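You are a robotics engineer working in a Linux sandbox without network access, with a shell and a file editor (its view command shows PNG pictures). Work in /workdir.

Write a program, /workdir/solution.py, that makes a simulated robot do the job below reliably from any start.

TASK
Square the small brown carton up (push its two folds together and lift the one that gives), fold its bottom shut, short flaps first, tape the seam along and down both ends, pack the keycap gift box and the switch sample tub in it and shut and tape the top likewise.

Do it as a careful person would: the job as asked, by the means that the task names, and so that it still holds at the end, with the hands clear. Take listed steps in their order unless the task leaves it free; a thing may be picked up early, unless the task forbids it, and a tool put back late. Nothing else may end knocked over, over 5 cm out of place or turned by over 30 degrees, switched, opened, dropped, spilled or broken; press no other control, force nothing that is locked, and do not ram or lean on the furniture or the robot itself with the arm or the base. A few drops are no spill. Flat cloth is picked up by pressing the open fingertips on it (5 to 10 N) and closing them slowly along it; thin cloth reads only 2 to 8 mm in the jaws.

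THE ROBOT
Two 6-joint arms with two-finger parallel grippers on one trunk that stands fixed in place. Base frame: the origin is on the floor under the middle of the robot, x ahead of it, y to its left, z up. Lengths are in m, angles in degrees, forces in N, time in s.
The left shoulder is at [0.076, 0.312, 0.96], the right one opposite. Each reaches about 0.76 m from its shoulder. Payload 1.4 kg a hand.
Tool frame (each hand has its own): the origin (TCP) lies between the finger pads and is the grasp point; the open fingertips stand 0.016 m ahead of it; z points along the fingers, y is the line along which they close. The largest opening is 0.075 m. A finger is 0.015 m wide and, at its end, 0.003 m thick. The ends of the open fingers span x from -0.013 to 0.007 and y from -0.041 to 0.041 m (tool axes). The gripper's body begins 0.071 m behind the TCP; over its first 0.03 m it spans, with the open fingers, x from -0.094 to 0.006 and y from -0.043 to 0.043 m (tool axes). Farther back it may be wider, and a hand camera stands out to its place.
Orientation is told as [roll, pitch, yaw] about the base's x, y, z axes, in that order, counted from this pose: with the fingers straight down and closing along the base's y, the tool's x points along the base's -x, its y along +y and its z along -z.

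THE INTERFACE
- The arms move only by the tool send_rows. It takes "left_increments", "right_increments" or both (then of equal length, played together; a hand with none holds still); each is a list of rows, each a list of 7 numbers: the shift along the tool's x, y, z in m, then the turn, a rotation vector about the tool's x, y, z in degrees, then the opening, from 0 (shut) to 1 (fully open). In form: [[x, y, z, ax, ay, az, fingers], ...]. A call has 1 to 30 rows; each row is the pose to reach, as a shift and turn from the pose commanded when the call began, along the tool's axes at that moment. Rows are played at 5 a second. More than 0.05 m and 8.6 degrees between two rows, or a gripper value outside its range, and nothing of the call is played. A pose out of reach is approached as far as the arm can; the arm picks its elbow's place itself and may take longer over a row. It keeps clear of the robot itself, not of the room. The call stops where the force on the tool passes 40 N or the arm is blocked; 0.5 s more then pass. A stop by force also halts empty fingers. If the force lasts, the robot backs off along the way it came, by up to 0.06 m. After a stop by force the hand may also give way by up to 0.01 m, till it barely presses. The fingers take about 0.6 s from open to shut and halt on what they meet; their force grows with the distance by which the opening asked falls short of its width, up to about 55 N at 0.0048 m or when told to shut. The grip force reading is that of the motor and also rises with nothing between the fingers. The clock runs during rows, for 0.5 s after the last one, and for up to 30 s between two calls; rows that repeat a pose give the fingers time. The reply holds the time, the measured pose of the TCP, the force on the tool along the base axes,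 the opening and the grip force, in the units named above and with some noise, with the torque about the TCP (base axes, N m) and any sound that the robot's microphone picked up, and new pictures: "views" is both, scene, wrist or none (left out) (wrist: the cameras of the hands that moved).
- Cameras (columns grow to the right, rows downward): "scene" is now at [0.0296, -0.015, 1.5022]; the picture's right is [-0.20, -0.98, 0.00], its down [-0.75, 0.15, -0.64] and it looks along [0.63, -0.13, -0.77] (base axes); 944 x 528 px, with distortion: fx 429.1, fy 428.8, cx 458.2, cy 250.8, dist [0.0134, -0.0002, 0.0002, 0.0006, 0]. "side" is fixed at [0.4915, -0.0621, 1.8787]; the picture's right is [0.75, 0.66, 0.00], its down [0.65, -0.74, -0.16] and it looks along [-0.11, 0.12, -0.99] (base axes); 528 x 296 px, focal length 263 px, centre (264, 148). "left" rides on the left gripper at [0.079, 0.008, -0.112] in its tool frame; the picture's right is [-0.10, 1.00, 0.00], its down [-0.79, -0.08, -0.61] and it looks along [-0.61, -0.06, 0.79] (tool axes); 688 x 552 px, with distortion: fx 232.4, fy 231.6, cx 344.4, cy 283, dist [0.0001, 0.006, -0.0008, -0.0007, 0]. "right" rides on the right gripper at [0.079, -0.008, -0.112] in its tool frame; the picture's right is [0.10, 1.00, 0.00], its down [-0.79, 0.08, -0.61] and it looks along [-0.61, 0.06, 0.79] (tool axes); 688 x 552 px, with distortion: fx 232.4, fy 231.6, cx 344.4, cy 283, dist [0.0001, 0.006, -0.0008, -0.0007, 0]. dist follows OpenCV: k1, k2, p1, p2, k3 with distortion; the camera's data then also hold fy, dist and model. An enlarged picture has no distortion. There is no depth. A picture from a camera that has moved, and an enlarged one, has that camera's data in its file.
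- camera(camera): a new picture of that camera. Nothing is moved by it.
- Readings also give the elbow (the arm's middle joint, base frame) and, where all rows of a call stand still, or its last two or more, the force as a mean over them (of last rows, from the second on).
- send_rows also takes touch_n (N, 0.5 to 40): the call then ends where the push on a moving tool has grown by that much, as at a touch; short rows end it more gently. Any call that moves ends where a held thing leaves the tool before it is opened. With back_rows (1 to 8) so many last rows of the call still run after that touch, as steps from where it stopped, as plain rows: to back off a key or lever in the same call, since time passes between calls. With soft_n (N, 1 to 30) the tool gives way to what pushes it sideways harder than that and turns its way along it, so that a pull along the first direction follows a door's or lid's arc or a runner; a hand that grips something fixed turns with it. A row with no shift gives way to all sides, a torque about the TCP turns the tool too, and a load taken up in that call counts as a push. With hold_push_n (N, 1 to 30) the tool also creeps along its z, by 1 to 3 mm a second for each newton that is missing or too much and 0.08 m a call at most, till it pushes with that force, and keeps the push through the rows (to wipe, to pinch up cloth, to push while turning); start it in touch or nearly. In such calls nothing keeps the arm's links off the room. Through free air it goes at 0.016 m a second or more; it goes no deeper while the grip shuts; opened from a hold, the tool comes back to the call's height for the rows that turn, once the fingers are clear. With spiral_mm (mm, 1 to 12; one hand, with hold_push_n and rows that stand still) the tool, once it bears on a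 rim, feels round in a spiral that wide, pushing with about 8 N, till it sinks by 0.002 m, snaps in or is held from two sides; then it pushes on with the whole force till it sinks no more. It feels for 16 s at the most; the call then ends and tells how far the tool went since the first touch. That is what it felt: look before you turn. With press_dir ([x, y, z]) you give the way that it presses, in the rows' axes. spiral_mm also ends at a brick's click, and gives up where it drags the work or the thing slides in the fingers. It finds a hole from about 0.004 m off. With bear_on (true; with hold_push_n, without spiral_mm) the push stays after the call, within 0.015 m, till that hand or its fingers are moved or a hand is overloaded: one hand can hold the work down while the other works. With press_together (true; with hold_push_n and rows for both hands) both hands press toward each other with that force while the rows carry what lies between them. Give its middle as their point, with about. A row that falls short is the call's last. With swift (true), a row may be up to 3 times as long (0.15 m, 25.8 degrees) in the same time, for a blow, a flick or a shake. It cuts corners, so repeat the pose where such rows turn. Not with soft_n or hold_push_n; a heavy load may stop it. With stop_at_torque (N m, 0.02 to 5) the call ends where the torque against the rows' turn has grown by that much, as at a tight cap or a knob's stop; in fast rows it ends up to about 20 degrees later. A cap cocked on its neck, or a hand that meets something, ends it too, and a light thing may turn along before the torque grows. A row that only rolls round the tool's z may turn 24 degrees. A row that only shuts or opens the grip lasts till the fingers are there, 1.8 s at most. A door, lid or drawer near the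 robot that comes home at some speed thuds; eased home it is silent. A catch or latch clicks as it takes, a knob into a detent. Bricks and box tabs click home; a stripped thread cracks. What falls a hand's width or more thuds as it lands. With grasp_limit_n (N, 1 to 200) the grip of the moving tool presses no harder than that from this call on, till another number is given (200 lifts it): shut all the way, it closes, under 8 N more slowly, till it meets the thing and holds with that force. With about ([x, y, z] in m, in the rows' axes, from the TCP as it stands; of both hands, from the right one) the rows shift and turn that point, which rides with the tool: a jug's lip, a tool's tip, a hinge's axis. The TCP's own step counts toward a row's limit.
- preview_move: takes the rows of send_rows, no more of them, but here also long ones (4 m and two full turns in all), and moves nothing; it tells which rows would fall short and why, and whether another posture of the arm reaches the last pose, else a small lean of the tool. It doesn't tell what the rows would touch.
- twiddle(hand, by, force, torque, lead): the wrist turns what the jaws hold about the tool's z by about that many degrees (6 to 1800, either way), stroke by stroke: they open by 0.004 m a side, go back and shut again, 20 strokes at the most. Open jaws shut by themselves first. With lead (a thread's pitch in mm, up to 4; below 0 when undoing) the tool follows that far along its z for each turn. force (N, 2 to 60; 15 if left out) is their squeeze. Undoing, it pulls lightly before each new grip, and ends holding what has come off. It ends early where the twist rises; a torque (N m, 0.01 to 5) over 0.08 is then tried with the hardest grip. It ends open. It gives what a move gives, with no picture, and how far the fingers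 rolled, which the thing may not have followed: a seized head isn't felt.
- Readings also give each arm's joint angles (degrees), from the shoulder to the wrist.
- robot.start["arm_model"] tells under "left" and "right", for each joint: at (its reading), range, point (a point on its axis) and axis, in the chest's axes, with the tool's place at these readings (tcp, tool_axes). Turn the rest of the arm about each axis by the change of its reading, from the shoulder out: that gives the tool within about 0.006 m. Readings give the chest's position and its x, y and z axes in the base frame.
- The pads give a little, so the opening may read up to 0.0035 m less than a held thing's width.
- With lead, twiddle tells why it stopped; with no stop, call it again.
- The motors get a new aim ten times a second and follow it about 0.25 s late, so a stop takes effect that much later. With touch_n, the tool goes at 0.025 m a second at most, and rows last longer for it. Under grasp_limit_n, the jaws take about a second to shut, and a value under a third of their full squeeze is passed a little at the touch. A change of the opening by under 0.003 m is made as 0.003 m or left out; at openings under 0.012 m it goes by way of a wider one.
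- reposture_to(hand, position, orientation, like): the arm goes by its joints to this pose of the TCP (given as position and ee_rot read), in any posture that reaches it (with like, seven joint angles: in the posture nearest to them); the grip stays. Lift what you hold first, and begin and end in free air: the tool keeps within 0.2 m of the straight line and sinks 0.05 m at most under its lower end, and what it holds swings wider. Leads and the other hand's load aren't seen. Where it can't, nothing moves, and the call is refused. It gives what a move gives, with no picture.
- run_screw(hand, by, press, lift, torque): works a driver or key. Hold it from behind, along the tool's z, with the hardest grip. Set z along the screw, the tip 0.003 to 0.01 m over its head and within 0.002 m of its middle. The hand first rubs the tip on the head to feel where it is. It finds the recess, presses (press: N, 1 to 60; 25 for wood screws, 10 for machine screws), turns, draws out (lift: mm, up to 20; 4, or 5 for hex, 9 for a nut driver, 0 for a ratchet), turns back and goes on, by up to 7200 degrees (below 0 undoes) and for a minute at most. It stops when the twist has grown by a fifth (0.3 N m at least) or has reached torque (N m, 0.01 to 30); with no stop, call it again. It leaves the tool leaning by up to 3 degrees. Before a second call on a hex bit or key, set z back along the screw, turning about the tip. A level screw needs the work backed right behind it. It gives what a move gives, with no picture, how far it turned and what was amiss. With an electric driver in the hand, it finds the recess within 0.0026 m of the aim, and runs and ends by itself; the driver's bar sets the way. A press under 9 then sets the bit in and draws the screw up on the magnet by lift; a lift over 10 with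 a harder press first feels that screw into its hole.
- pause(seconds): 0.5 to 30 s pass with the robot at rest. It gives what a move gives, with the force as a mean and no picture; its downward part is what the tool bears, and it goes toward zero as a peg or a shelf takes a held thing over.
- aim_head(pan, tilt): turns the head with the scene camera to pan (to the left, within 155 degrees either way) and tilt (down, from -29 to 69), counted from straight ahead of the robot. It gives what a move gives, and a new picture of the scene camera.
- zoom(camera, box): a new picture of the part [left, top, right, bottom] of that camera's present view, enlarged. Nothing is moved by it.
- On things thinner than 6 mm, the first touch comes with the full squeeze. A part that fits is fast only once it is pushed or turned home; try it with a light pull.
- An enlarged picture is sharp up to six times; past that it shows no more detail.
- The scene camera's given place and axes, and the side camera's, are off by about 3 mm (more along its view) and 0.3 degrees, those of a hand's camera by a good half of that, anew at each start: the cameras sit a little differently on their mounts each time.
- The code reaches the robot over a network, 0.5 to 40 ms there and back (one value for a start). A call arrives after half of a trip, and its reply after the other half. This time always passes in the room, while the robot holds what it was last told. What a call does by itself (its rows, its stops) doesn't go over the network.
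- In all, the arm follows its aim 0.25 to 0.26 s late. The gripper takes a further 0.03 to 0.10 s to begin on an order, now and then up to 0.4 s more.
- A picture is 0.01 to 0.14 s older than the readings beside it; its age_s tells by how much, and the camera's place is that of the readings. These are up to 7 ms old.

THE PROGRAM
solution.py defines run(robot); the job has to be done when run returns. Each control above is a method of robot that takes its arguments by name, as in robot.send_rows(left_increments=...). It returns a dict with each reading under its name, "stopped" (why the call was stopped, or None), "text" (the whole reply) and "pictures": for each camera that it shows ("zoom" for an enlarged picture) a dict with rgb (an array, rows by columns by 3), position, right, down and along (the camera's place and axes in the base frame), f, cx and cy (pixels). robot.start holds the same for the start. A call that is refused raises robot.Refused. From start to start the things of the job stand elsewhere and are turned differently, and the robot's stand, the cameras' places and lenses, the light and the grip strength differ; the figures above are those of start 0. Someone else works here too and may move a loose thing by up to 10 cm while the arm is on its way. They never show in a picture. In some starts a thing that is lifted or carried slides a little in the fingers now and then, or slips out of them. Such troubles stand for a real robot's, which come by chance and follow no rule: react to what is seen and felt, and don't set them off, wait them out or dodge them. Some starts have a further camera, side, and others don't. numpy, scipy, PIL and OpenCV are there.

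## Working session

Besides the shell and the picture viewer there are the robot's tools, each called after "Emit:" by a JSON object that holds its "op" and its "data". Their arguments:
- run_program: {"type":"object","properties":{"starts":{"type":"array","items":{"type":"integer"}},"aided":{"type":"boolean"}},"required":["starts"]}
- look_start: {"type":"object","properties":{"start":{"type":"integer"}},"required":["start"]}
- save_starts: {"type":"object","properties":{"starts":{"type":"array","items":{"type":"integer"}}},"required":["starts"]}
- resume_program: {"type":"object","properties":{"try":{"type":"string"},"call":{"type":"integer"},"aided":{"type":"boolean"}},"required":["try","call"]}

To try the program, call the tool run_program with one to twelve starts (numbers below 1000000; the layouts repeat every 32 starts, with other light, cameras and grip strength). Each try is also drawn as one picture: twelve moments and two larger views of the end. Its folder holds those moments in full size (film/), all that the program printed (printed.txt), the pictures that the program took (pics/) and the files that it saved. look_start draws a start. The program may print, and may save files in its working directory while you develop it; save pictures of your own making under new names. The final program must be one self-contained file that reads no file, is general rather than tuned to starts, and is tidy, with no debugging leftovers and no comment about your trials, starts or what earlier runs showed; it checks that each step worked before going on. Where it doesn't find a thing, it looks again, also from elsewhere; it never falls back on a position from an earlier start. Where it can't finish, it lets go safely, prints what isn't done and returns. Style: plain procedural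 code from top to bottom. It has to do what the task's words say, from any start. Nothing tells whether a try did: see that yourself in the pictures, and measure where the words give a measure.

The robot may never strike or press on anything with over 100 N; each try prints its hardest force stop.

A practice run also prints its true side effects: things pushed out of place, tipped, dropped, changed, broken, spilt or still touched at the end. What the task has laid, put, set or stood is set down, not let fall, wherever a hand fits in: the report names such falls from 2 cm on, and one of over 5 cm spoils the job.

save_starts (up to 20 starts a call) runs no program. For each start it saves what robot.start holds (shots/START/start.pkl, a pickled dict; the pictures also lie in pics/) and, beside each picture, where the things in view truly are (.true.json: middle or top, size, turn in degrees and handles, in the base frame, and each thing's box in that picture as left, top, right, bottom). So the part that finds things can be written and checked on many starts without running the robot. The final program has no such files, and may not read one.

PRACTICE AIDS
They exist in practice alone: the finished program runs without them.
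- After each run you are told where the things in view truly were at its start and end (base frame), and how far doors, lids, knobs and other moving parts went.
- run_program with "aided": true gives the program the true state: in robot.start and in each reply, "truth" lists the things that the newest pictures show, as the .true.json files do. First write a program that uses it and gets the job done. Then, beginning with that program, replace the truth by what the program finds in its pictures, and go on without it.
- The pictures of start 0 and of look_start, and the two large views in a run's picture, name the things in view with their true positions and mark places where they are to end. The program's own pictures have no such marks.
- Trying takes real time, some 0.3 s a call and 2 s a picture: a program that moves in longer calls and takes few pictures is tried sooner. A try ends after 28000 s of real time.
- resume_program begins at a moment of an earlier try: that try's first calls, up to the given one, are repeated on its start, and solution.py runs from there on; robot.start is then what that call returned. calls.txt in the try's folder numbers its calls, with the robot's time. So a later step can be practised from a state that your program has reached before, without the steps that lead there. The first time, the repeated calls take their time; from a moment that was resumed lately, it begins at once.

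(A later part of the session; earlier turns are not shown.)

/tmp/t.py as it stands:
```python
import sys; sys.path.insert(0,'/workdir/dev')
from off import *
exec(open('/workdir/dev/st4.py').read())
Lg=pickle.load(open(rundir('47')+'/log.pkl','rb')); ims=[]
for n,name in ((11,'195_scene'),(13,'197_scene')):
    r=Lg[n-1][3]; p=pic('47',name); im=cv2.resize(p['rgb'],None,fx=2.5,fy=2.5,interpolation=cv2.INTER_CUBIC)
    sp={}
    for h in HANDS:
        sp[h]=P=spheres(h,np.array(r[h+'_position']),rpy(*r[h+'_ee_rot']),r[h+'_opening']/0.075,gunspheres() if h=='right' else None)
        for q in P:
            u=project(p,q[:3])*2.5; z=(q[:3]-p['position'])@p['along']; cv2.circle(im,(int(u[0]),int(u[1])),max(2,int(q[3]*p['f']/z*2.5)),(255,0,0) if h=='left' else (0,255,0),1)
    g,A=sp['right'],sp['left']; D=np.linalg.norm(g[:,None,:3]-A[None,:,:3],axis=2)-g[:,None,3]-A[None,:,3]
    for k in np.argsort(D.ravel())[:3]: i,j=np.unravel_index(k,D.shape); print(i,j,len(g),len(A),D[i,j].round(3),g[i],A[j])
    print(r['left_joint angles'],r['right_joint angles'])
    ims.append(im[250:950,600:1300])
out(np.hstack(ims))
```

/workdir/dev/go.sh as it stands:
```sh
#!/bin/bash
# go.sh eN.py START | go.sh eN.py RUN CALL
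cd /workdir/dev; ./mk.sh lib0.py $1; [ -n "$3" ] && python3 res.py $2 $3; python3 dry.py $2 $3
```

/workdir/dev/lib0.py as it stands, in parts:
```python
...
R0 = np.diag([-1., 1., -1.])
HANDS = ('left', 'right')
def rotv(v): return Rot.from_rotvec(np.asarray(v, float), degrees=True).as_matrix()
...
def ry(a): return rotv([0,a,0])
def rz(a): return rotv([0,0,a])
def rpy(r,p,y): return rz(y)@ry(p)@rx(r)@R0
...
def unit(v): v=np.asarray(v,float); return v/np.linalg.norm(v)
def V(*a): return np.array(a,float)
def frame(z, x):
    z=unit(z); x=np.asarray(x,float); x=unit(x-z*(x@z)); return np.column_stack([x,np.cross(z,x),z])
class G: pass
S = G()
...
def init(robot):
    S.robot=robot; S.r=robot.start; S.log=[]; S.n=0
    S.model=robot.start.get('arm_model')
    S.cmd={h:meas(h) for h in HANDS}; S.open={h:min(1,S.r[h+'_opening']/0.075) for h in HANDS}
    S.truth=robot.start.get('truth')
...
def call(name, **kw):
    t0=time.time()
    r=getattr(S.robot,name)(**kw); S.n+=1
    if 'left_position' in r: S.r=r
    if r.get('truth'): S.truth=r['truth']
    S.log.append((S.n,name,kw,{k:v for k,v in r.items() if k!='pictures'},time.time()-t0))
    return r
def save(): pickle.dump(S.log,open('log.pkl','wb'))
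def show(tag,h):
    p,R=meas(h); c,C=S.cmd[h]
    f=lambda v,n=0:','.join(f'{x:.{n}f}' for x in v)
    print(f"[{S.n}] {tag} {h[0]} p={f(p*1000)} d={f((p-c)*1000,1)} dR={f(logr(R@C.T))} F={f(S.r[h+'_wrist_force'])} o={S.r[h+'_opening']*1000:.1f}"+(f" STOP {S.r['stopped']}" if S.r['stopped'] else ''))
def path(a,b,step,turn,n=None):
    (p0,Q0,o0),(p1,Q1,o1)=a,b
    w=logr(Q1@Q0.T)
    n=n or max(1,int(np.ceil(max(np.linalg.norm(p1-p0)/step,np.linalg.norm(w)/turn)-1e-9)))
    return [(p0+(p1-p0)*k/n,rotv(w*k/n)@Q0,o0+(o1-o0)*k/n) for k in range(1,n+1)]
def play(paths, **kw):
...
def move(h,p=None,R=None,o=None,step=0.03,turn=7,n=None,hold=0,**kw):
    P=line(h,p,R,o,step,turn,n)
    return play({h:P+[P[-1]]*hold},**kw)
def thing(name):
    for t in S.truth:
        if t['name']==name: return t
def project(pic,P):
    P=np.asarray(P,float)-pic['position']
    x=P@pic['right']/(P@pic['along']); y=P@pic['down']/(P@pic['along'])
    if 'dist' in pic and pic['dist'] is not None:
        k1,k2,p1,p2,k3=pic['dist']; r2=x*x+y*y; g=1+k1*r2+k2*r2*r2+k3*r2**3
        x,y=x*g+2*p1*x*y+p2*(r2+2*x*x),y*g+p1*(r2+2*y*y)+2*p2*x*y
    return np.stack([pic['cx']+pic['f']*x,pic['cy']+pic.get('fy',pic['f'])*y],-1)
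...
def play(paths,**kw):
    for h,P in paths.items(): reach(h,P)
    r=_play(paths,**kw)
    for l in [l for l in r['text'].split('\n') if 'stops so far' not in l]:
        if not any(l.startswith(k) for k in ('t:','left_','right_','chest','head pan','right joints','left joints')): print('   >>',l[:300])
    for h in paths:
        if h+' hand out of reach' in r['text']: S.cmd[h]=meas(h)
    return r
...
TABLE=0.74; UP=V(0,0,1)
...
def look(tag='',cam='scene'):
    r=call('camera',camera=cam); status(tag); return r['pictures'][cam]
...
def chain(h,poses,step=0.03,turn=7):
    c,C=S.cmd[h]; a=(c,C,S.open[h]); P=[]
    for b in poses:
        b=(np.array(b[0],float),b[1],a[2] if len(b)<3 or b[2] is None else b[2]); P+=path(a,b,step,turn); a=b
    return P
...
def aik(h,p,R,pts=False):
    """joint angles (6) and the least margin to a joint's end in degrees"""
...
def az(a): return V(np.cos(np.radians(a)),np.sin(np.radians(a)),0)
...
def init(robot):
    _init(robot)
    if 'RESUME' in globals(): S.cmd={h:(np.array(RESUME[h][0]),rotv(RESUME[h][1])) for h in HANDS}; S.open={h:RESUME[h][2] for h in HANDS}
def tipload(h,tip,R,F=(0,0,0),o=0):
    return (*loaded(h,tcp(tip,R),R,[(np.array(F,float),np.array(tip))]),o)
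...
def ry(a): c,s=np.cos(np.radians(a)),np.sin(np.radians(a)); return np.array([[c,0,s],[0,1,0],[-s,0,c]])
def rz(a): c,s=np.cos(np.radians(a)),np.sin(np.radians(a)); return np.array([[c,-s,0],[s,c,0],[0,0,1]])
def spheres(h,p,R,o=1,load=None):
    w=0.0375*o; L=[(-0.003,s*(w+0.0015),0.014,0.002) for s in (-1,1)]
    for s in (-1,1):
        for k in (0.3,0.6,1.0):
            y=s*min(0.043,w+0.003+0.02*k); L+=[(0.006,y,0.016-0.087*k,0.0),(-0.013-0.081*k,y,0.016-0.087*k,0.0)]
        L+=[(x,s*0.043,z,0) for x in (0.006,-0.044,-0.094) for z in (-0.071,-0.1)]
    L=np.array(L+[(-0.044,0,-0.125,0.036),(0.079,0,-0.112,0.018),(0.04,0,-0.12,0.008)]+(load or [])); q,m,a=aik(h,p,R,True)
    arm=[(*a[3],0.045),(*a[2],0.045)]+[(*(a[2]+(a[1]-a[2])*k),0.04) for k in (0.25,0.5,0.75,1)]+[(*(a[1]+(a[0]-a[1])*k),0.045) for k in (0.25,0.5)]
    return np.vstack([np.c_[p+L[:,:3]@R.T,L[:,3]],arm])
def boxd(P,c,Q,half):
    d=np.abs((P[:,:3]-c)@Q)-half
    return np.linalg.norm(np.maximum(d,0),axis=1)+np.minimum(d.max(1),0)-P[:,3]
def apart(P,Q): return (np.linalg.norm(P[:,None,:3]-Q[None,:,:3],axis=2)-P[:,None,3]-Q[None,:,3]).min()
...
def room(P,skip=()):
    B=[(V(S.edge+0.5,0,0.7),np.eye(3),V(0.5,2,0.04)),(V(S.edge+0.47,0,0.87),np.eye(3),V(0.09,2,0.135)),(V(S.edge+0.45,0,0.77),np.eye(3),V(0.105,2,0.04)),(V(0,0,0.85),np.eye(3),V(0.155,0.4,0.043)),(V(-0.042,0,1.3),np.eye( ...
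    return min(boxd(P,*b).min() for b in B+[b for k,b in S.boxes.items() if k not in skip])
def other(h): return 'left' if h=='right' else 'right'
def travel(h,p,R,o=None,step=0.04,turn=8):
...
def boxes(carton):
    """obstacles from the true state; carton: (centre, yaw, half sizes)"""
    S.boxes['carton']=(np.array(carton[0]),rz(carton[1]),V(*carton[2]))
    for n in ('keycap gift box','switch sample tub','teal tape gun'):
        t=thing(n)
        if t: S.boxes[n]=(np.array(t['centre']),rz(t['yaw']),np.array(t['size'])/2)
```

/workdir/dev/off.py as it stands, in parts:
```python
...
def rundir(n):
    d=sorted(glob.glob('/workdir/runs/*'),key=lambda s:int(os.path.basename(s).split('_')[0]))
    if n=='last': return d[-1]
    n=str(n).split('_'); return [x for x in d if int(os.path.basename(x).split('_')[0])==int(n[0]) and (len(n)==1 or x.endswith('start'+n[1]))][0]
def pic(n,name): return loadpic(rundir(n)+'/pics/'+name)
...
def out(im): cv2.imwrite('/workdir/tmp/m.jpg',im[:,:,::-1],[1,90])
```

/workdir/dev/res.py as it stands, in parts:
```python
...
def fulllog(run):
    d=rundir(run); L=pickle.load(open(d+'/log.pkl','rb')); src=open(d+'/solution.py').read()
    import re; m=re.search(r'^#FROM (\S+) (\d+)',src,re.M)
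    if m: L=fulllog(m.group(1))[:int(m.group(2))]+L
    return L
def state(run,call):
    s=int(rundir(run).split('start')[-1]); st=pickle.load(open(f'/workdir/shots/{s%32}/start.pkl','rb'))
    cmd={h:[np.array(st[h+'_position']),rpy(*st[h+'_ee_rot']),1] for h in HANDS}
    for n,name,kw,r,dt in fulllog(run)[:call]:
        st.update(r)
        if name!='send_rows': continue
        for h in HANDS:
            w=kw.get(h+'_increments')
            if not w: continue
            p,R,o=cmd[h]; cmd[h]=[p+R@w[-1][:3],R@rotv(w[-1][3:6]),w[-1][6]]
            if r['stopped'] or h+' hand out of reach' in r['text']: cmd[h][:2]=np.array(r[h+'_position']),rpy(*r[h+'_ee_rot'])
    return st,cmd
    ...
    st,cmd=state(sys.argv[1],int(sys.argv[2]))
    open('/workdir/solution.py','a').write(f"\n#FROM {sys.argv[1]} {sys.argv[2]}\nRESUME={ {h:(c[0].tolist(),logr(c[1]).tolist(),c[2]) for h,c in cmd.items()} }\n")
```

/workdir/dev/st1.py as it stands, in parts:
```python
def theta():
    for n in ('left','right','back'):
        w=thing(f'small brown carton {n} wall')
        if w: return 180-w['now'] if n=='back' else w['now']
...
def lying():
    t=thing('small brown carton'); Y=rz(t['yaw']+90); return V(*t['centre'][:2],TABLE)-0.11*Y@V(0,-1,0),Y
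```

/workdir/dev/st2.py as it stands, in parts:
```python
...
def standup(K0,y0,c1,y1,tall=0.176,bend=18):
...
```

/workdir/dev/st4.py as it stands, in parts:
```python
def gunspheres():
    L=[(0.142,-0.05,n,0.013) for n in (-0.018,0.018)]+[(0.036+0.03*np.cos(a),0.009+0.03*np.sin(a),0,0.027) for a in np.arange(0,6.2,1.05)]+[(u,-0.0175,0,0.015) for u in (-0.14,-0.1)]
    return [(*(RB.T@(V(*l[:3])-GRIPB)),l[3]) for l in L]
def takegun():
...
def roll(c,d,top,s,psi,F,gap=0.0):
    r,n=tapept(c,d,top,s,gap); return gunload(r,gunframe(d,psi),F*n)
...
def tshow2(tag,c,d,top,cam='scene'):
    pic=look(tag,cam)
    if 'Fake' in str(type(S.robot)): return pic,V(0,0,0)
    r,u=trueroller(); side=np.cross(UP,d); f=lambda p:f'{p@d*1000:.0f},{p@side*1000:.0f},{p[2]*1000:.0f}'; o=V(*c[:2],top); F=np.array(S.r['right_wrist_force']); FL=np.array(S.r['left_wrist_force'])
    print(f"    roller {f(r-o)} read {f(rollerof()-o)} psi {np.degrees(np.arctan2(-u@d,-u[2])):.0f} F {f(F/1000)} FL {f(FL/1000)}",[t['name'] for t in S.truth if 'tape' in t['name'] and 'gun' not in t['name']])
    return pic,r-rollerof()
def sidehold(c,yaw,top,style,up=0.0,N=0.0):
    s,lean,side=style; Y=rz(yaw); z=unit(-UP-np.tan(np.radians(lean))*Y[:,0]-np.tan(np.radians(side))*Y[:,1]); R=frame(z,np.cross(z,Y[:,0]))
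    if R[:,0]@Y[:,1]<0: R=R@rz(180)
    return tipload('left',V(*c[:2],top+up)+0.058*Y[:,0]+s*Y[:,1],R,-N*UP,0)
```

View /workdir/tmp/m.jpg

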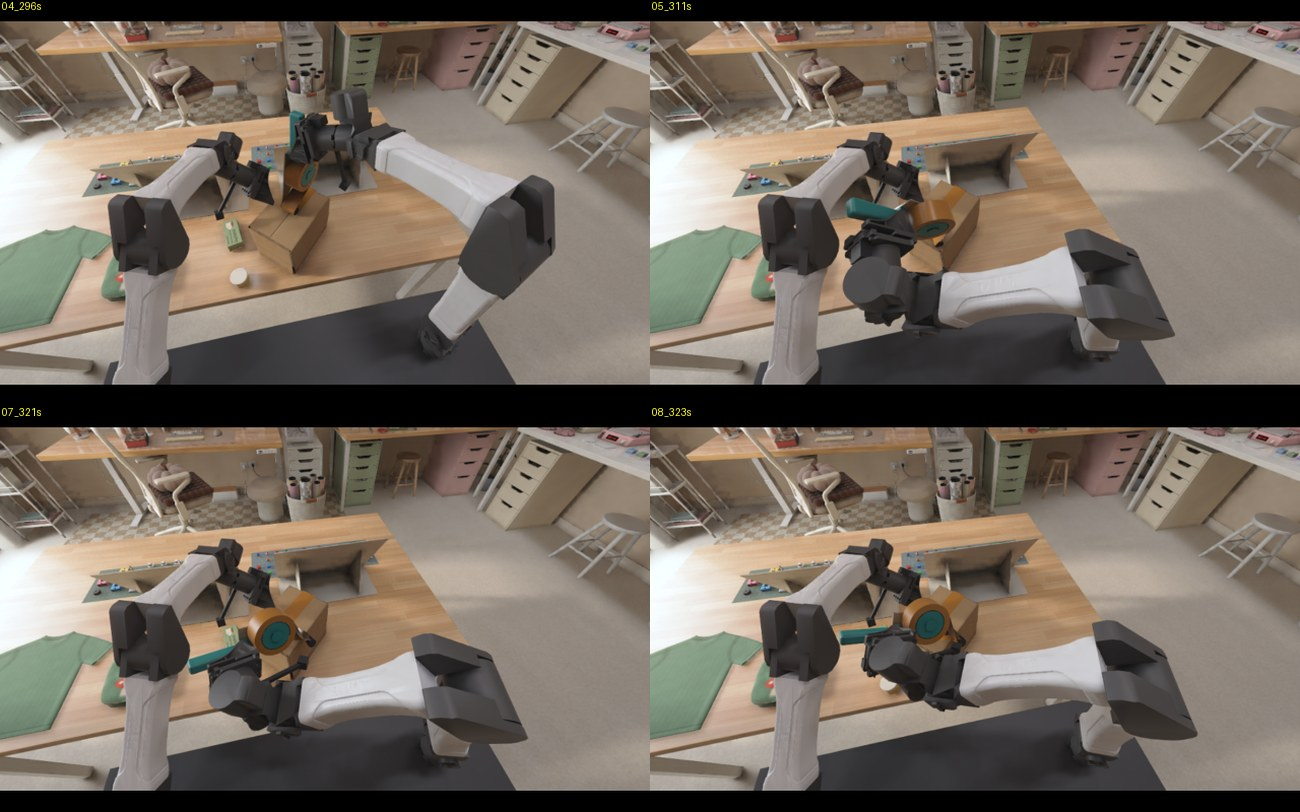

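```bash
cd /workdir/dev; sed -i "s/r=Lg\[n-1\]\[3\]/r=Lg[n-2][3]/" /tmp/t.py; python3 /tmp/t.py
```

```text
29 2 47 37 0.04 [0.4296 0.0505 0.9436 0.013 ] [0.4816 0.0522 0.9347 0.    ]
29 4 47 37 0.041 [0.4296 0.0505 0.9436 0.013 ] [0.479  0.0694 0.9551 0.    ]
38 33 47 37 0.047 [0.324  0.1123 1.1557 0.015 ] [0.3357 0.2095 1.1258 0.04  ]
[18.2, 51.7, 0.0, 50.0, 64.5, 43.0, -27.7] [66.2, 3.6, 0.0, 105.2, -3.7, 122.0, -29.6]
24 34 47 37 0.034 [0.2284 0.1744 1.1325 0.    ] [0.276  0.2298 1.1237 0.04  ]
37 34 47 37 0.037 [0.27   0.1457 1.1607 0.015 ] [0.276  0.2298 1.1237 0.04  ]
19 34 47 37 0.038 [0.2289 0.1693 1.138  0.    ] [0.276  0.2298 1.1237 0.04  ]
[18.0, 51.7, 0.0, 50.0, 64.4, 42.8, -27.7] [78.6, 16.5, 0.0, 106.5, -32.9, 162.8, -46.8]
```

View /workdir/tmp/m.jpg

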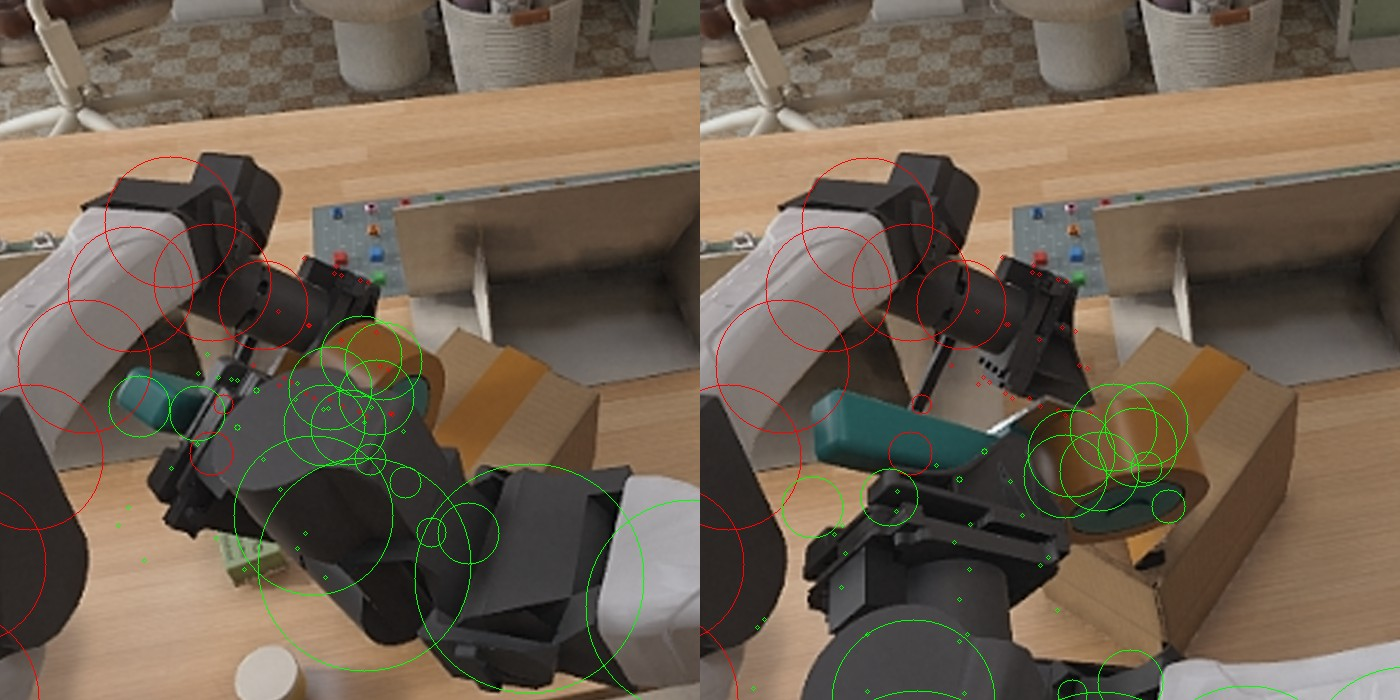

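```bash
cd /workdir/dev; cat > /tmp/t.py <<'E'
import sys; sys.path.insert(0,'/workdir/dev')
from off import *
exec(open('/workdir/dev/st4.py').read())
Lg=pickle.load(open(rundir('47')+'/log.pkl','rb'))
for i,(n,name,kw,r,dt) in enumerate(Lg):
    if name!='camera' or n<8: continue
    g=[t for t in r['truth'] if t['name']=='teal tape gun'][0]; r=[x[3] for x in Lg[:i] if 'left_position' in x[3]][-1]
    c=np.array(g['centre']); h=np.array(g['handles'][0]); 
    p,R=np.array(r['right_position']),rpy(*r['right_ee_rot']); nn=(R@RB.T)[:,2]; hh=unit(h-c); nn=unit(nn-hh*(hh@nn)); u=rotv(-np.degrees(np.arctan2(-0.0167,-0.0933))*nn)@hh
    end=h-0.06*u
    q,m,a=aik('left',np.array(r['left_position']),rpy(*r['left_ee_rot']),True)
    def rel(P):
        e=unit(a[2]-a[1]); s=unit(np.cross(UP,e)); w=np.cross(e,s); D=P-a[1]; return (V(D@e,D@s,D@w)*1000).round()
    print(n,g['tilt'],'end',rel(end),'body corner',[rel(p+R@V(-0.094,y,z)) for y,z in ((0.043,-0.071),(-0.043,-0.071))],'elbow',a[1],r['left_elbow'])
E
python3 /tmp/t.py
```

```text
8 90 end [ 315. -203.   83.] body corner [array([ 253., -207.,   91.]), array([ 331., -243.,   87.])] elbow [0.2757 0.2293 1.1238] [0.2761, 0.229, 1.1241]
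11 92 end [ 63. -85.  69.] body corner [array([  6., -97.,  50.]), array([  69., -131.,  100.])] elbow [0.2759 0.2291 1.1236] [0.2758, 0.2289, 1.1228]
13 101 end [ 52. -80.  65.] body corner [array([-28., -67.,  10.]), array([  -2., -121.,   72.])] elbow [0.276  0.2298 1.1237] [0.2759, 0.2297, 1.123]
15 99 end [ 52. -88.  61.] body corner [array([-14., -78.,  25.]), array([   6., -142.,   79.])] elbow [0.2756 0.231  1.1246] [0.2759, 0.2311, 1.125]
17 75 end [ -37.  -25. -143.] body corner [array([ -84.,  -85., -153.]), array([-64., -76., -70.])] elbow [0.2757 0.2302 1.1242] [0.2759, 0.2301, 1.1239]
20 70 end [  2. -19. -81.] body corner [array([-54., -84., -89.]), array([-17., -87., -11.])] elbow [0.2758 0.23   1.124 ] [0.2759, 0.2301, 1.1239]
22 67 end [ 49. -18. -37.] body corner [array([-19., -88., -44.]), array([  30., -101.,   26.])] elbow [0.276  0.23   1.1238] [0.2759, 0.2301, 1.1239]
24 62 end [101. -24.  -4.] body corner [array([ 23., -96.,  -8.]), array([  81., -116.,   52.])] elbow [0.2755 0.2301 1.1245] [0.2759, 0.2301, 1.1239]
26 55 end [150. -31.   9.] body corner [array([  65., -108.,   16.]), array([ 132., -133.,   64.])] elbow [0.2759 0.2305 1.1241] [0.2759, 0.2301, 1.1239]
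28 44 end [110. -18. -25.] body corner [array([ 23., -99.,  10.]), array([ 102., -122.,   34.])] elbow [0.2755 0.2306 1.1246] [0.276, 0.231, 1.1241]
```

```bash
cd /workdir/dev
python3 - <<'E'
s=open('lib0.py').read()
a=s.index('def spheres'); b=s.index('def boxd')
s=s[:a]+'''def spheres(h,p,R,o=1,load=None):
    w=0.0375*o; L=[(-0.003,s*(w+0.0015),0.014,0.002) for s in (-1,1)]
    for s in (-1,1):
        for k in (0.3,0.6,1.0):
            y=s*min(0.043,w+0.003+0.02*k); L+=[(0.006,y,0.016-0.087*k,0.0),(-0.013-0.081*k,y,0.016-0.087*k,0.0)]
        L+=[(x,s*0.035,-0.086,0.018) for x in (-0.008,-0.044,-0.08)]
    L=np.array(L+[(-0.044,0,-0.125,0.036),(0.085,0,-0.118,0.02),(0.04,0,-0.135,0.01)]+(load or [])); q,m,(sh,el,j4,j5)=aik(h,p,R,True)
    f=unit(j4-el); s=az(90+q[0]*(1 if h=='right' else -1)); bend=el+0.06*(0.238*f+0.971*np.cross(f,s)); top=np.cross(unit(j5-j4),s)
    arm=[(*j5,0.042),(*(j5+0.05*top),0.04),(*j4,0.045),(*el,0.055),(*bend,0.045)]+[(*(bend+(j4-bend)*k/6),0.04) for k in range(1,6)]+[(*(el+(sh-el)*k/6),0.042) for k in range(1,7)]
    return np.vstack([np.c_[p+L[:,:3]@R.T,L[:,3]],arm])
'''+s[b:]
s=s.replace("(V(0,0,0.85),np.eye(3),V(0.155,0.4,0.043))","(V(0,0,0.85),np.eye(3),V(0.155,0.41,0.043))")
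open('lib0.py','w').write(s)
E
cat > /tmp/t.py <<'E'
import sys; sys.path.insert(0,'/workdir/dev')
from off import *
exec(open('/workdir/dev/st4.py').read())
Lg=pickle.load(open(rundir('47')+'/log.pkl','rb')); ims=[]
for n,name in ((8,'192_scene'),(11,'195_scene')):
    r=Lg[n-2][3]; p=pic('47',name); im=cv2.resize(p['rgb'],None,fx=1.4,fy=1.4,interpolation=cv2.INTER_CUBIC)
    sp={}
    for h in HANDS:
        sp[h]=P=spheres(h,np.array(r[h+'_position']),rpy(*r[h+'_ee_rot']),r[h+'_opening']/0.075,gunspheres() if h=='right' else None)
        for q in P:
            u=project(p,q[:3])*1.4; z=(q[:3]-p['position'])@p['along']; cv2.circle(im,(int(u[0]),int(u[1])),max(2,int(q[3]*p['f']/z*1.4)),(255,0,0) if h=='left' else (0,255,0),1)
    print(apart(sp['left'],sp['right']))
    ims.append(im[100:700,200:1150] if n==8 else im[100:700,200:650])
out(np.hstack(ims))
E
python3 /tmp/t.py
```

```text
0.03057155793705408
0.033388894383619964
```

View /workdir/tmp/m.jpg

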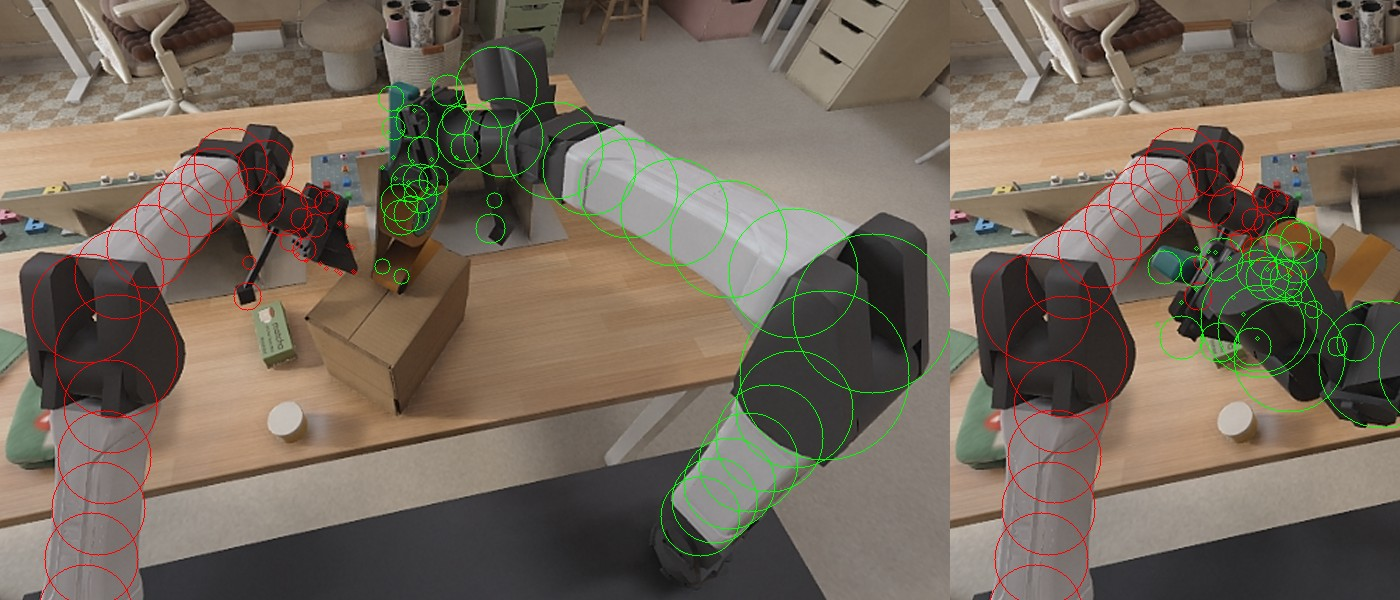

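```bash
cd /workdir/dev; cat > /tmp/t.py <<'E'
import sys; sys.path.insert(0,'/workdir/dev')
import lib0; from lib0 import *
for f in ('st3','st4'): exec(open(f'/workdir/dev/{f}.py').read())
W=[(-0.06,-5),(0,-5),(0.05,0),(0.13,0),(0.18,10),(0.24,35),(0.265,52),(0.32,52),(0.32,20)]
for gb in (20,0):
  lib0.RB=RB=rpy(0,-gb,0)@rz(180); L=gunspheres()
  for edge in (0.23,0.33):
    S.edge=edge; out=[]
    for yaw in (55,65,75,85):
      for cy in (-0.15,-0.08,0,0.08):
        c=V(edge+0.1135*np.sin(np.radians(yaw))+0.077*np.cos(np.radians(yaw))+0.008,cy,0.74); d=az(yaw+90); top=0.919
        P=[roll(c,d,top,s,p,0) for s,p in W]; G=[spheres('right',p,R,0.3,L) for p,R,o in P]
        m=min(aik('right',*p[:2])[1] for p in P); rm=[round(room(g)*1000) for g in G]; res=[(-99,0,0)]
        if m<0: continue
        for st in [(s,l,p) for s in (-0.03,0.0,0.04) for l in (30,42,55) for p in (0,15,30,45)]:
            p,R,o=sidehold(c,yaw,top,st); ml=aik('left',p,R)[1]
            if ml<3: continue
            A=spheres('left',p,R,0); res.append((round(min(apart(A[-17:],g) for g in G[3:])*1000),round(min(apart(A,g) for g in G[3:])*1000),round(ml),st))
        q=aik('right',*P[-2][:2])[0].round()
        out.append((min(max(res)[0]-50,m,min(rm)),f'gb{gb} e{edge} yaw{yaw} cy{cy} m{m:.0f} room{rm[0]},{rm[-2]} {max(res)} q{q}'))
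    for o in sorted(out)[-5:]: print(o[1])
E
python3 /tmp/t.py
```

```text
gb20 e0.23 yaw55 cy0 m32 room16,-5 (47, 9, 50, (0.04, 30, 45)) q[ 96.  14. 118. -23. 146. -38.]
gb20 e0.23 yaw75 cy-0.08 m16 room-3,3 (125, 26, 34, (-0.03, 55, 0)) q[106. -35. 159. -19. 137. -43.]
gb20 e0.23 yaw55 cy-0.15 m25 room19,-1 (123, 22, 29, (0.04, 55, 15)) q[ 99. -19. 150. -19. 150. -36.]
gb20 e0.23 yaw75 cy-0.15 m10 room-1,25 (120, 28, 36, (-0.03, 55, 0)) q[116. -61. 164.   7. 146. -38.]
gb20 e0.23 yaw65 cy-0.15 m16 room4,24 (125, 23, 32, (0.04, 55, 0)) q[106. -38. 159. -12. 146. -38.]
gb20 e0.33 yaw55 cy0.08 m20 room16,25 (-4, -4, 48, (0.04, 30, 45)) q[ 82.  31.  96. -23. 133. -45.]
gb20 e0.33 yaw55 cy0 m30 room16,25 (33, 7, 54, (0.04, 30, 45)) q[ 80.  15. 119. -31. 131. -45.]
gb20 e0.33 yaw55 cy-0.08 m30 room18,25 (68, 13, 48, (0.04, 42, 45)) q[ 78.  -1. 137. -35. 129. -46.]
gb20 e0.33 yaw55 cy-0.15 m19 room19,25 (98, 22, 38, (0.04, 55, 45)) q[ 74. -17. 151. -33. 125. -47.]
gb0 e0.23 yaw85 cy0.08 m18 room-1,6 (129, 28, 33, (-0.03, 55, 15)) q[ 91.  -4. 157. -68.  96. -54.]
gb0 e0.23 yaw65 cy0 m21 room2,10 (100, 29, 13, (0.04, 55, 0)) q[ 94.   3. 150. -67. 119. -54.]
gb0 e0.23 yaw65 cy-0.08 m9 room3,23 (131, 27, 16, (0.0, 55, 0)) q[ 95. -18. 166. -63. 120. -54.]
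gb0 e0.23 yaw55 cy-0.15 m6 room21,25 (128, 27, 29, (0.04, 55, 15)) q[ 95. -22. 169. -60. 130. -54.]
gb0 e0.23 yaw55 cy-0.08 m20 room19,15 (102, 21, 37, (0.04, 55, 45)) q[ 94.  -2. 155. -66. 129. -54.]
gb0 e0.33 yaw65 cy-0.15 m1 room4,25 (122, 27, 39, (0.04, 55, 30)) q[ 56. -37. 174. -53.  81. -54.]
gb0 e0.33 yaw65 cy0 m20 room2,25 (80, 29, 8, (0.04, 55, 15)) q[ 73.   5. 147. -68.  98. -54.]
gb0 e0.33 yaw65 cy-0.08 m12 room3,25 (117, 28, 18, (0.04, 55, 15)) q[ 67. -13. 163. -66.  92. -54.]
gb0 e0.33 yaw55 cy-0.15 m10 room21,25 (100, 27, 38, (0.04, 55, 45)) q[ 65. -16. 165. -65. 100. -54.]
gb0 e0.33 yaw55 cy-0.08 m20 room20,25 (67, 27, 19, (0.04, 55, 30)) q[ 71.   1. 152. -68. 106. -54.]
```

```bash
cd /workdir/dev; cat > st3.py <<'E'
def upright():
    t=thing('small brown carton'); Y=rz(t['yaw']+90); th=np.radians(theta())
    return V(*t['centre'][:2],TABLE)+0.0768*Y@V(np.sin(th),-np.cos(th),0)-0.0*UP,t['yaw']+90
def onfold(h,H,inw,style,a,rho,out=0.0,F=0.0):
    """shut fingertips on the outside of a flap (hinge H, folding toward inw) that stands at angle a"""
    leans,sides,edge=style; al=np.cross(UP,inw); s,k=np.sin(np.radians(a)),np.cos(np.radians(a)); n=-k*inw+s*UP
    lean,side=(np.tan(np.radians(np.interp(a,[0,90,150],v))) for v in (leans,sides))
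    z=unit(-UP+lean*inw+side*al); R=frame(z,-inw if edge==0 else edge*np.cross(z,inw))
    tip=H+rho*(s*inw+k*UP)+(0.002+out+0.01*abs(R[:,0]@n)+0.002*abs(R[:,1]@n))*n
    return tipload(h,tip+0.003*R[:,0],R,-F*n,0)
def fold(H,inw,st,top,hold,rho,Fmax):
    on=lambda h,a,**k:onfold(h,H[h],inw[h],st[h],a,np.interp(a,[30,90],rho),**k)
    for h in HANDS: travel(h,*onfold(h,H[h],inw[h],st[h],0,0.06,0.025))
    print('apart',min(apart(*[spheres(h,*on(h,a)) for h in HANDS]) for a in (70,90,top)))
    for A in np.array_split(np.linspace(-12,top,26),2):
        r=play({h:chain(h,[on(h,a,F=np.interp(a,[0,10,top],[0,1.5,Fmax])) for a in A]) for h in HANDS}); look(f'to {A[-1]:.0f}'); [show('',h) for h in HANDS]
        if r['stopped']: raise RuntimeError('stopped')
    if hold: call('pause',seconds=hold)
    a0=max(30,top-90); P={h:chain(h,[on(h,a,out=0.015*(top-a)/(top-a0)) for a in np.linspace(top,a0,10)]) for h in HANDS}
    play({h:P[h]+path(P[h][-1],(P[h][-1][0]-0.04*P[h][-1][1][:,2],*P[h][-1][1:]),0.02,5) for h in HANDS}); look('rest')
def shorts(c,yaw,zc):
    Y=rz(yaw); c=V(*c[:2],zc-0.003)
    fold({'left':c+0.11*Y[:,1],'right':c-0.11*Y[:,1]+0.015*Y[:,0]},{'left':-Y[:,1],'right':Y[:,1]},{'left':((32,22,16),(0,0,0),0),'right':((12,8,0),(-44,-30,-24),-1)},147,10,(0.055,0.055),3.5)
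def longs(c,yaw,zc):
    Y=rz(yaw); c=V(*c[:2],zc+0.001)
    fold({'left':c+0.0768*Y[:,0]+0.015*Y[:,1],'right':c-0.0768*Y[:,0]-0.015*Y[:,1]},{'left':-Y[:,0],'right':Y[:,0]},{'left':((15,12,0),(48,38,0),1),'right':((18,14,0),(0,0,0),-1)},90,0,(0.055,0.044),5)
def holder(c,yaw,zc,s,up=0.0,N=0.0,p=35,o=1.0):
    Y=rz(yaw); R=Y@rz(-90)@ry(-p)@R0
    return tipload('left',V(*c[:2],zc+0.005+up)+s*Y[:,1]-0.007*R[:,0],R,-N*UP,o)
def shut(c,yaw,zc):
    tall=zc+0.075-TABLE; boxes((c+tall/2*UP,yaw,(0.08,0.115,tall/2)))
    shorts(c,yaw,zc)
    if not DRY(): c,yaw=upright()
    boxes((c+tall/2*UP,yaw,(0.08,0.115,tall/2))); travel('right',V(0.3,-0.38,1.02),rpy(0,-15,0)); longs(c,yaw,zc)
    if not DRY(): c,yaw=upright()
    boxes((c+(tall-0.018)/2*UP,yaw,(0.075,0.11,(tall-0.018)/2))); travel('right',V(0.3,-0.38,1.02),rpy(0,-15,0))
    travel('left',*holder(c,yaw,zc,0.07,0.065))
    play({'left':chain('left',[holder(c,yaw,zc,0.07,0.0,9)],0.006)+[holder(c,yaw,zc,0.07,0.0,9,o=o) for o in (0.9,0.75,0.6,0.5)]}); move('left',*holder(c,yaw,zc,0.07,-0.004,16,o=0.5),n=4); look('held'); show('','left')
def DRY(): return 'Fake' in str(type(S.robot))
E
cat > e7.py <<'E'
def run(robot):
    init(robot)
    try:
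        look(); A,Y=lying(); ex=Y@V(0,-1,0); th=np.radians(min(92,theta())); K=A+(0.11+0.15*np.cos(th))*ex+(0.005+0.15*np.sin(th))*UP-0.0505*Y[:,0]
        play({'right':chain('right',[(S.cmd['right'][0]+0.06*UP+0.05*ex,S.cmd['right'][1])])})
        yaw=thing('small brown carton')['yaw']+90; boxes((A+0.125*ex+0.075*UP,yaw,(0.127,0.127,0.08))); travel('right',V(0.3,-0.45,1.0),rpy(0,-15,0))
        c,yaw=V(S.edge+0.155,-0.11,TABLE),54
        standup(K,thing('small brown carton')['yaw']+90,c,yaw,bend=14)
        if not DRY(): c,yaw=upright()
        zc=TABLE+0.176; shut(c,yaw,zc)
        if not DRY(): c,yaw=upright()
        boxes((c+0.09*UP,yaw,(0.078,0.113,0.09))); d=az(yaw+90); top=0.919
        takegun()
        travel('right',*roll(c,d,top,-0.06,0,0,0.035),step=0.025,turn=5); call('aim_head',pan=-15,tilt=50); tshow2('hover',c,d,top)
    finally:
        save()
E
./go.sh "st1.py st2.py st3.py st4.py e7.py" 41_18 27
```

```text
[1]  C=474,-72,742 y-92 t0 Ftf=0.7 Kw=87.4 Lw=92.6 Rw=92.6

    with contextlib.redirect_stdout(buf): runpy.run_path('/workdir/solution.py')['run'](f)
  File "/workdir/solution.py", line 462, in run
  File "/workdir/solution.py", line 278, in travel
 RuntimeError('no way for right 0.024999999999999988 0.024999999999999988')
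```

```bash
cd /workdir/dev; sed -i 's/return min(boxd(P,\*b).min() for b in B+/return min(boxd(P[:-3],*b).min() for b in B+/' lib0.py; ./go.sh "st1.py st2.py st3.py st4.py e7.py" 41_18 27
```

```text
[35] rest C=474,-72,742 y-92 t0 Ftf=0.7 Kw=87.4 Lw=92.6 Rw=92.6
[40] held C=474,-72,742 y-92 t0 Ftf=0.7 Kw=87.4 Lw=92.6 Rw=92.6
[40]  l p=344,-31,901 d=1.0,1.2,1.5 dR=-0,-0,-0 F=-1,-1,0 o=37.5

    with contextlib.redirect_stdout(buf): runpy.run_path('/workdir/solution.py')['run'](f)
  File "/workdir/solution.py", line 469, in run
  File "/workdir/solution.py", line 428, in takegun
 TypeError("'NoneType' object is not subscriptable")
```

```bash
cd /workdir/dev; python3 - <<'E'
s=open('lib0.py').read()
s=s.replace("    if r.get('truth'): S.truth=r['truth']\n","    if r.get('truth'): S.truth=r['truth']; KNOWN.update({t['name']:t for t in S.truth})\n")
s=s.replace("        if t['name']==name: return t\n","        if t['name']==name: return t\n    return KNOWN.get(name)\nKNOWN={}\n")
s=s.replace("    if 'RESUME' in globals(): S.cmd","    KNOWN.update(globals().get('KNOWN0',{}))\n    if 'RESUME' in globals(): S.cmd")
open('lib0.py','w').write(s)
s=open('res.py').read()
s=s.replace("    for n,name,kw,r,dt in fulllog(run)[:call]:\n","    for f in glob.glob(f'/workdir/shots/{s%32}/pics/*.true.json'): KNOWN.update({t['name']:t for t in json.load(open(f))['things']})\n    for n,name,kw,r,dt in fulllog(run)[:call]:\n        KNOWN.update({t['name']:t for t in r.get('truth') or []})\n")
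s=s.replace("for h,c in cmd.items()} }\\n\")","for h,c in cmd.items()} }\\nKNOWN0={ {k:v for k,v in KNOWN.items() if 'shirt' not in k} }\\n\")")
open('res.py','w').write(s)
E
./go.sh "st1.py st2.py st3.py st4.py e7.py" 41_18 27
```

```text
dry ok 55 calls 86 s; margins {'left': 11, 'right': 14}
```

Emit:
{"op": "resume_program", "data": {"try": "041_start18", "call": 27, "aided": true}}

```text
start 18: the program ran to its end; ended at 190 s after 55 calls; force stops 0; side effects: parcel carton is still touched; parcel carton front bottom is still touched; parcel gun is still touched; picture: runs/048_start18/film.png
truly, at the start (base frame, m): small brown carton middle [0.476, -0.118, 0.742], turned -89.0 degrees; keycap gift box middle [0.51, 0.196, 0.758], turned -162.0 degrees; small brown carton inside top [0.431, -0.119, 0.818], turned -89.0 degrees; switch sample tub middle [0.338, 0.175, 0.761], turned 173.0 degrees; small brown carton front bottom flap middle [0.387, -0.119, 0.742], turned to 0.0 degrees (shut 90.0, open 0.0); small brown carton left bottom flap middle [0.39, -0.084, 0.748], turned to 0.0 degrees (shut 90.0, open 0.0); small brown carton back bottom flap middle [0.389, -0.269, 0.751], turned to 0.0 degrees (shut 90.0, open 0.0); small brown carton left wall middle [0.475, -0.083, 0.748], turned to 2.0 degrees (shut 90.0, open 0.0); small brown carton back wall middle [0.478, -0.268, 0.751], turned to 178.0 degrees (shut 90.0, open 0.0); small brown carton left top flap middle [0.56, -0.082, 0.748], turned to 0.0 degrees (shut 90.0, open 0.0); small brown carton front top flap middle [0.565, -0.117, 0.742], turned to 0.0 degrees (shut 90.0, open 0.0); small brown carton back top flap middle [0.567, -0.267, 0.751], turned to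 0.0 degrees (shut 90.0, open 0.0); folded green t-shirt middle [0.436, 0.514, 0.77], turned -89.0 degrees; folded green t-shirt middle [0.433, 0.505, 0.75], turned -91.0 degrees; macro pad leaflet middle [0.721, -0.2, 0.873], turned 90.0 degrees; teal tape gun middle [0.554, -0.506, 0.769], turned 3.0 degrees
truly, at the end (base frame, m): small brown carton middle [0.378, -0.163, 0.866], turned -36.0 degrees; keycap gift box middle [0.51, 0.204, 0.758], turned -167.0 degrees; small brown carton inside top [0.423, -0.101, 0.911], turned -36.0 degrees; switch sample tub middle [0.338, 0.175, 0.761], turned 173.0 degrees; small brown carton left bottom flap middle [0.365, -0.06, 0.912], turned to 91.4 degrees (shut 90.0, open 0.0); teal tape gun middle [0.591, -0.227, 1.003], turned 130.0 degrees; small brown carton front bottom flap middle [0.389, -0.149, 0.951], turned to 28.2 degrees (shut 90.0, open 0.0); small brown carton left wall middle [0.335, -0.037, 0.866], turned to 88.0 degrees (shut 90.0, open 0.0); small brown carton back bottom flap middle [0.471, -0.043, 0.955], turned to 2.5 degrees (shut 90.0, open 0.0); small brown carton right bottom flap middle [0.486, -0.145, 0.917], turned to 83.9 degrees (shut 90.0, open 0.0); small brown carton left top flap middle [0.335, -0.037, 0.781], turned to -0.0 degrees (shut 90.0, open 0.0); small brown carton back wall middle [0.472, -0.041, 0.867], turned to 92.0 degrees (shut 90.0, open 0.0); small brown carton front top flap middle [0.377, -0.165, 0.778], turned to -4.1 degrees (shut 90.0, open 0.0); small brown carton right wall middle [0.516, -0.168, 0.866], turned to 88.0 degrees (shut 90.0, open 0.0); small brown carton back top flap middle [0.472, -0.042, 0.778], turned to 1.4 degrees (shut 90.0, open 0.0);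 small brown carton right top flap middle [0.516, -0.168, 0.782], turned to -0.0 degrees (shut 90.0, open 0.0)
truly, parts that move: small brown carton front bottom flap turns from 90 (shut) to 0 (open) degrees: 0 at the start, 0 to 90.1 on the way, 28.2 at the end; small brown carton left bottom flap turns from 90 (shut) to 0 (open) degrees: 0 at the start, 0 to 151.3 on the way, 91.4 at the end; small brown carton back bottom flap turns from 90 (shut) to 0 (open) degrees: 0 at the start, -9.4 to 13.6 on the way, 2.5 at the end; small brown carton left wall turns from 90 (shut) to 0 (open) degrees: 2 at the start, 2 to 135 on the way, 88 at the end; small brown carton back wall turns from 90 (shut) to 0 (open) degrees: 178 at the start, 45 to 178 on the way, 92 at the end; small brown carton left top flap turns from 90 (shut) to 0 (open) degrees: 0 at the start, 0 to 0 on the way, -0 at the end; small brown carton front top flap turns from 90 (shut) to 0 (open) degrees: 0 at the start, -4.5 to 9.4 on the way, -4.1 at the end; small brown carton back top flap turns from 90 (shut) to 0 (open) degrees: 0 at the start, -4.2 to 1.5 on the way, 1.4 at the end
-92 t0 Ftf=0.7 Kw=87.4 Lw=92.6 Rw=92.6
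[8] grip l p=386,-64,906 d=1.6,-0.4,1.7 dR=0,-0,-0 F=0,-2,0 o=3.0
[9] grip C=468,-70,745 y-93 t3 Kbf=-5.4 Ftf=3.0 Kw=89.0 Lw=91.0 Rw=91.0
[11] over C=391,-170,877 y-36 t87 Kbf=-1.7 Ftf=1.3 Kw=89.8 Lw=90.2 Rw=90.2
[13] down C=390,-173,866 y-36 t90 Kbf=0.9 Ftf=1.4 Kw=89.8 Lw=90.2 Rw=90.2
[13] down l p=480,-48,961 d=1.2,1.6,7.2 dR=-0,-1,-0 F=2,-0,12 o=3.0
[15] bent C=391,-173,872 y-36 t92 Kbf=-9.4 Ktf=-2.4 Ftf=1.4 Kw=90.3 Lw=89.7 Rw=89.7
[15] down l p=487,-40,960 d=2.6,1.5,7.3 dR=-0,-1,0 F=1,1,9 o=3.0
[17] free C=393,-173,866 y-35 t90 Kbf=-1.2 Ftf=1.3 Kw=90.5 Lw=89.5 Rw=89.5
apart 0.01929947764951705
[21] to 64 C=388,-168,866 y-35 t90 Kbf=-1.2 Lbf=62.6 Rbf=54.2 Ftf=0.7 Kw=92.8 Lw=87.2 Rw=87.2
[21]  l p=373,-64,951 d=-8.5,7.0,0.8 dR=1,2,0 F=-5,3,2 o=0.2
[21]  r p=504,-147,956 d=17.6,-1.3,5.3 dR=-0,-5,0 F=2,-2,4 o=0.0
[23] to 147 C=389,-169,867 y-35 t90 Kbf=-1.2 Fbf=1.0 Lbf=150.8 Rbf=138.5 Ftf=1.3 Kw=92.5 Lw=87.5 Rw=87.5
[23]  l p=368,-61,885 d=9.7,-8.7,2.1 dR=-2,-2,0 F=6,-7,2 o=0.2
[23]  r p=502,-152,891 d=-11.3,3.9,8.1 dR=1,2,-1 F=-6,2,19 o=0.0
[26] rest C=388,-169,866 y-35 t90 Kbf=-1.2 Lbf=91.5 Rbf=83.9 Ftf=1.4 Kw=92.5 Lw=87.5 Rw=87.5
apart 0.02695151598631299
[31] to 37 C=391,-173,866 y-34 t90 Kbf=13.6 Fbf=27.9 Lbf=91.5 Rbf=84.3 Ktf=-0.9 Ftf=2.1 Kw=91.6 Lw=88.4 Rw=88.4
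[31]  l p=451,-37,974 d=17.4,14.0,5.1 dR=3,-4,3 F=-0,10,3 o=0.0
[31]  r p=411,-163,976 d=-11.1,-10.1,-1.3 dR=-2,2,1 F=-6,-5,4 o=0.0
[33] to 90 C=381,-195,866 y-29 t90 Kbf=11.7 Fbf=90.1 Lbf=91.4 Rbf=89.8 Ktf=-4.2 Ftf=9.4 Kw=92.6 Lw=87.4 Rw=87.4
[33]  l p=442,-51,940 d=19.4,1.2,18.9 dR=-1,-5,1 F=1,6,18 o=0.0
[33]  r p=416,-155,932 d=-5.2,-4.2,3.2 dR=-1,1,0 F=-3,-3,4 o=0.0
[35] rest C=383,-205,866 y-25 t90 Kbf=2.6 Fbf=45.0 Lbf=91.4 Rbf=87.2 Ktf=-0.7 Ftf=0.7 Kw=92.6 Lw=87.4 Rw=87.4
[40] held C=378,-163,866 y-36 t90 Kbf=2.5 Fbf=28.0 Lbf=91.4 Rbf=87.1 Ktf=1.5 Ftf=-4.5 Kw=92.5 Lw=87.5 Rw=87.5
[40]  l p=336,-102,925 d=12.6,-27.1,24.7 dR=-8,-4,0 F=-3,-0,24 o=37.6
turn 35
[43] grip r p=485,-529,767 d=-0.2,-2.3,1.3 dR=-1,0,0 F=2,-2,1 o=21.8
 gun ([0.566, -0.526, 0.769], 33.0, 0, [[0.497, -0.591, 0.769]]) []
expected [ 0.5667 -0.5244  0.769 ] 38.0
[50] gripB r p=543,-565,770 d=1.4,1.1,1.5 dR=-0,-0,1 F=3,-3,1 o=21.8
[51] lift r p=537,-567,840 d=-5.1,-1.2,-8.6 dR=-1,2,-0 F=2,-2,-7 o=21.8
[55] hover C=378,-163,866 y-36 t90 Kbf=2.5 Fbf=28.2 Lbf=91.4 Rbf=83.9 Ktf=1.4 Ftf=-4.1 Kw=92.0 Lw=88.0 Rw=88.0
    roller -142,-1,-52 read -165,-1,-60 psi -6 F -0,-0,-6 FL 4,-0,23 []
```

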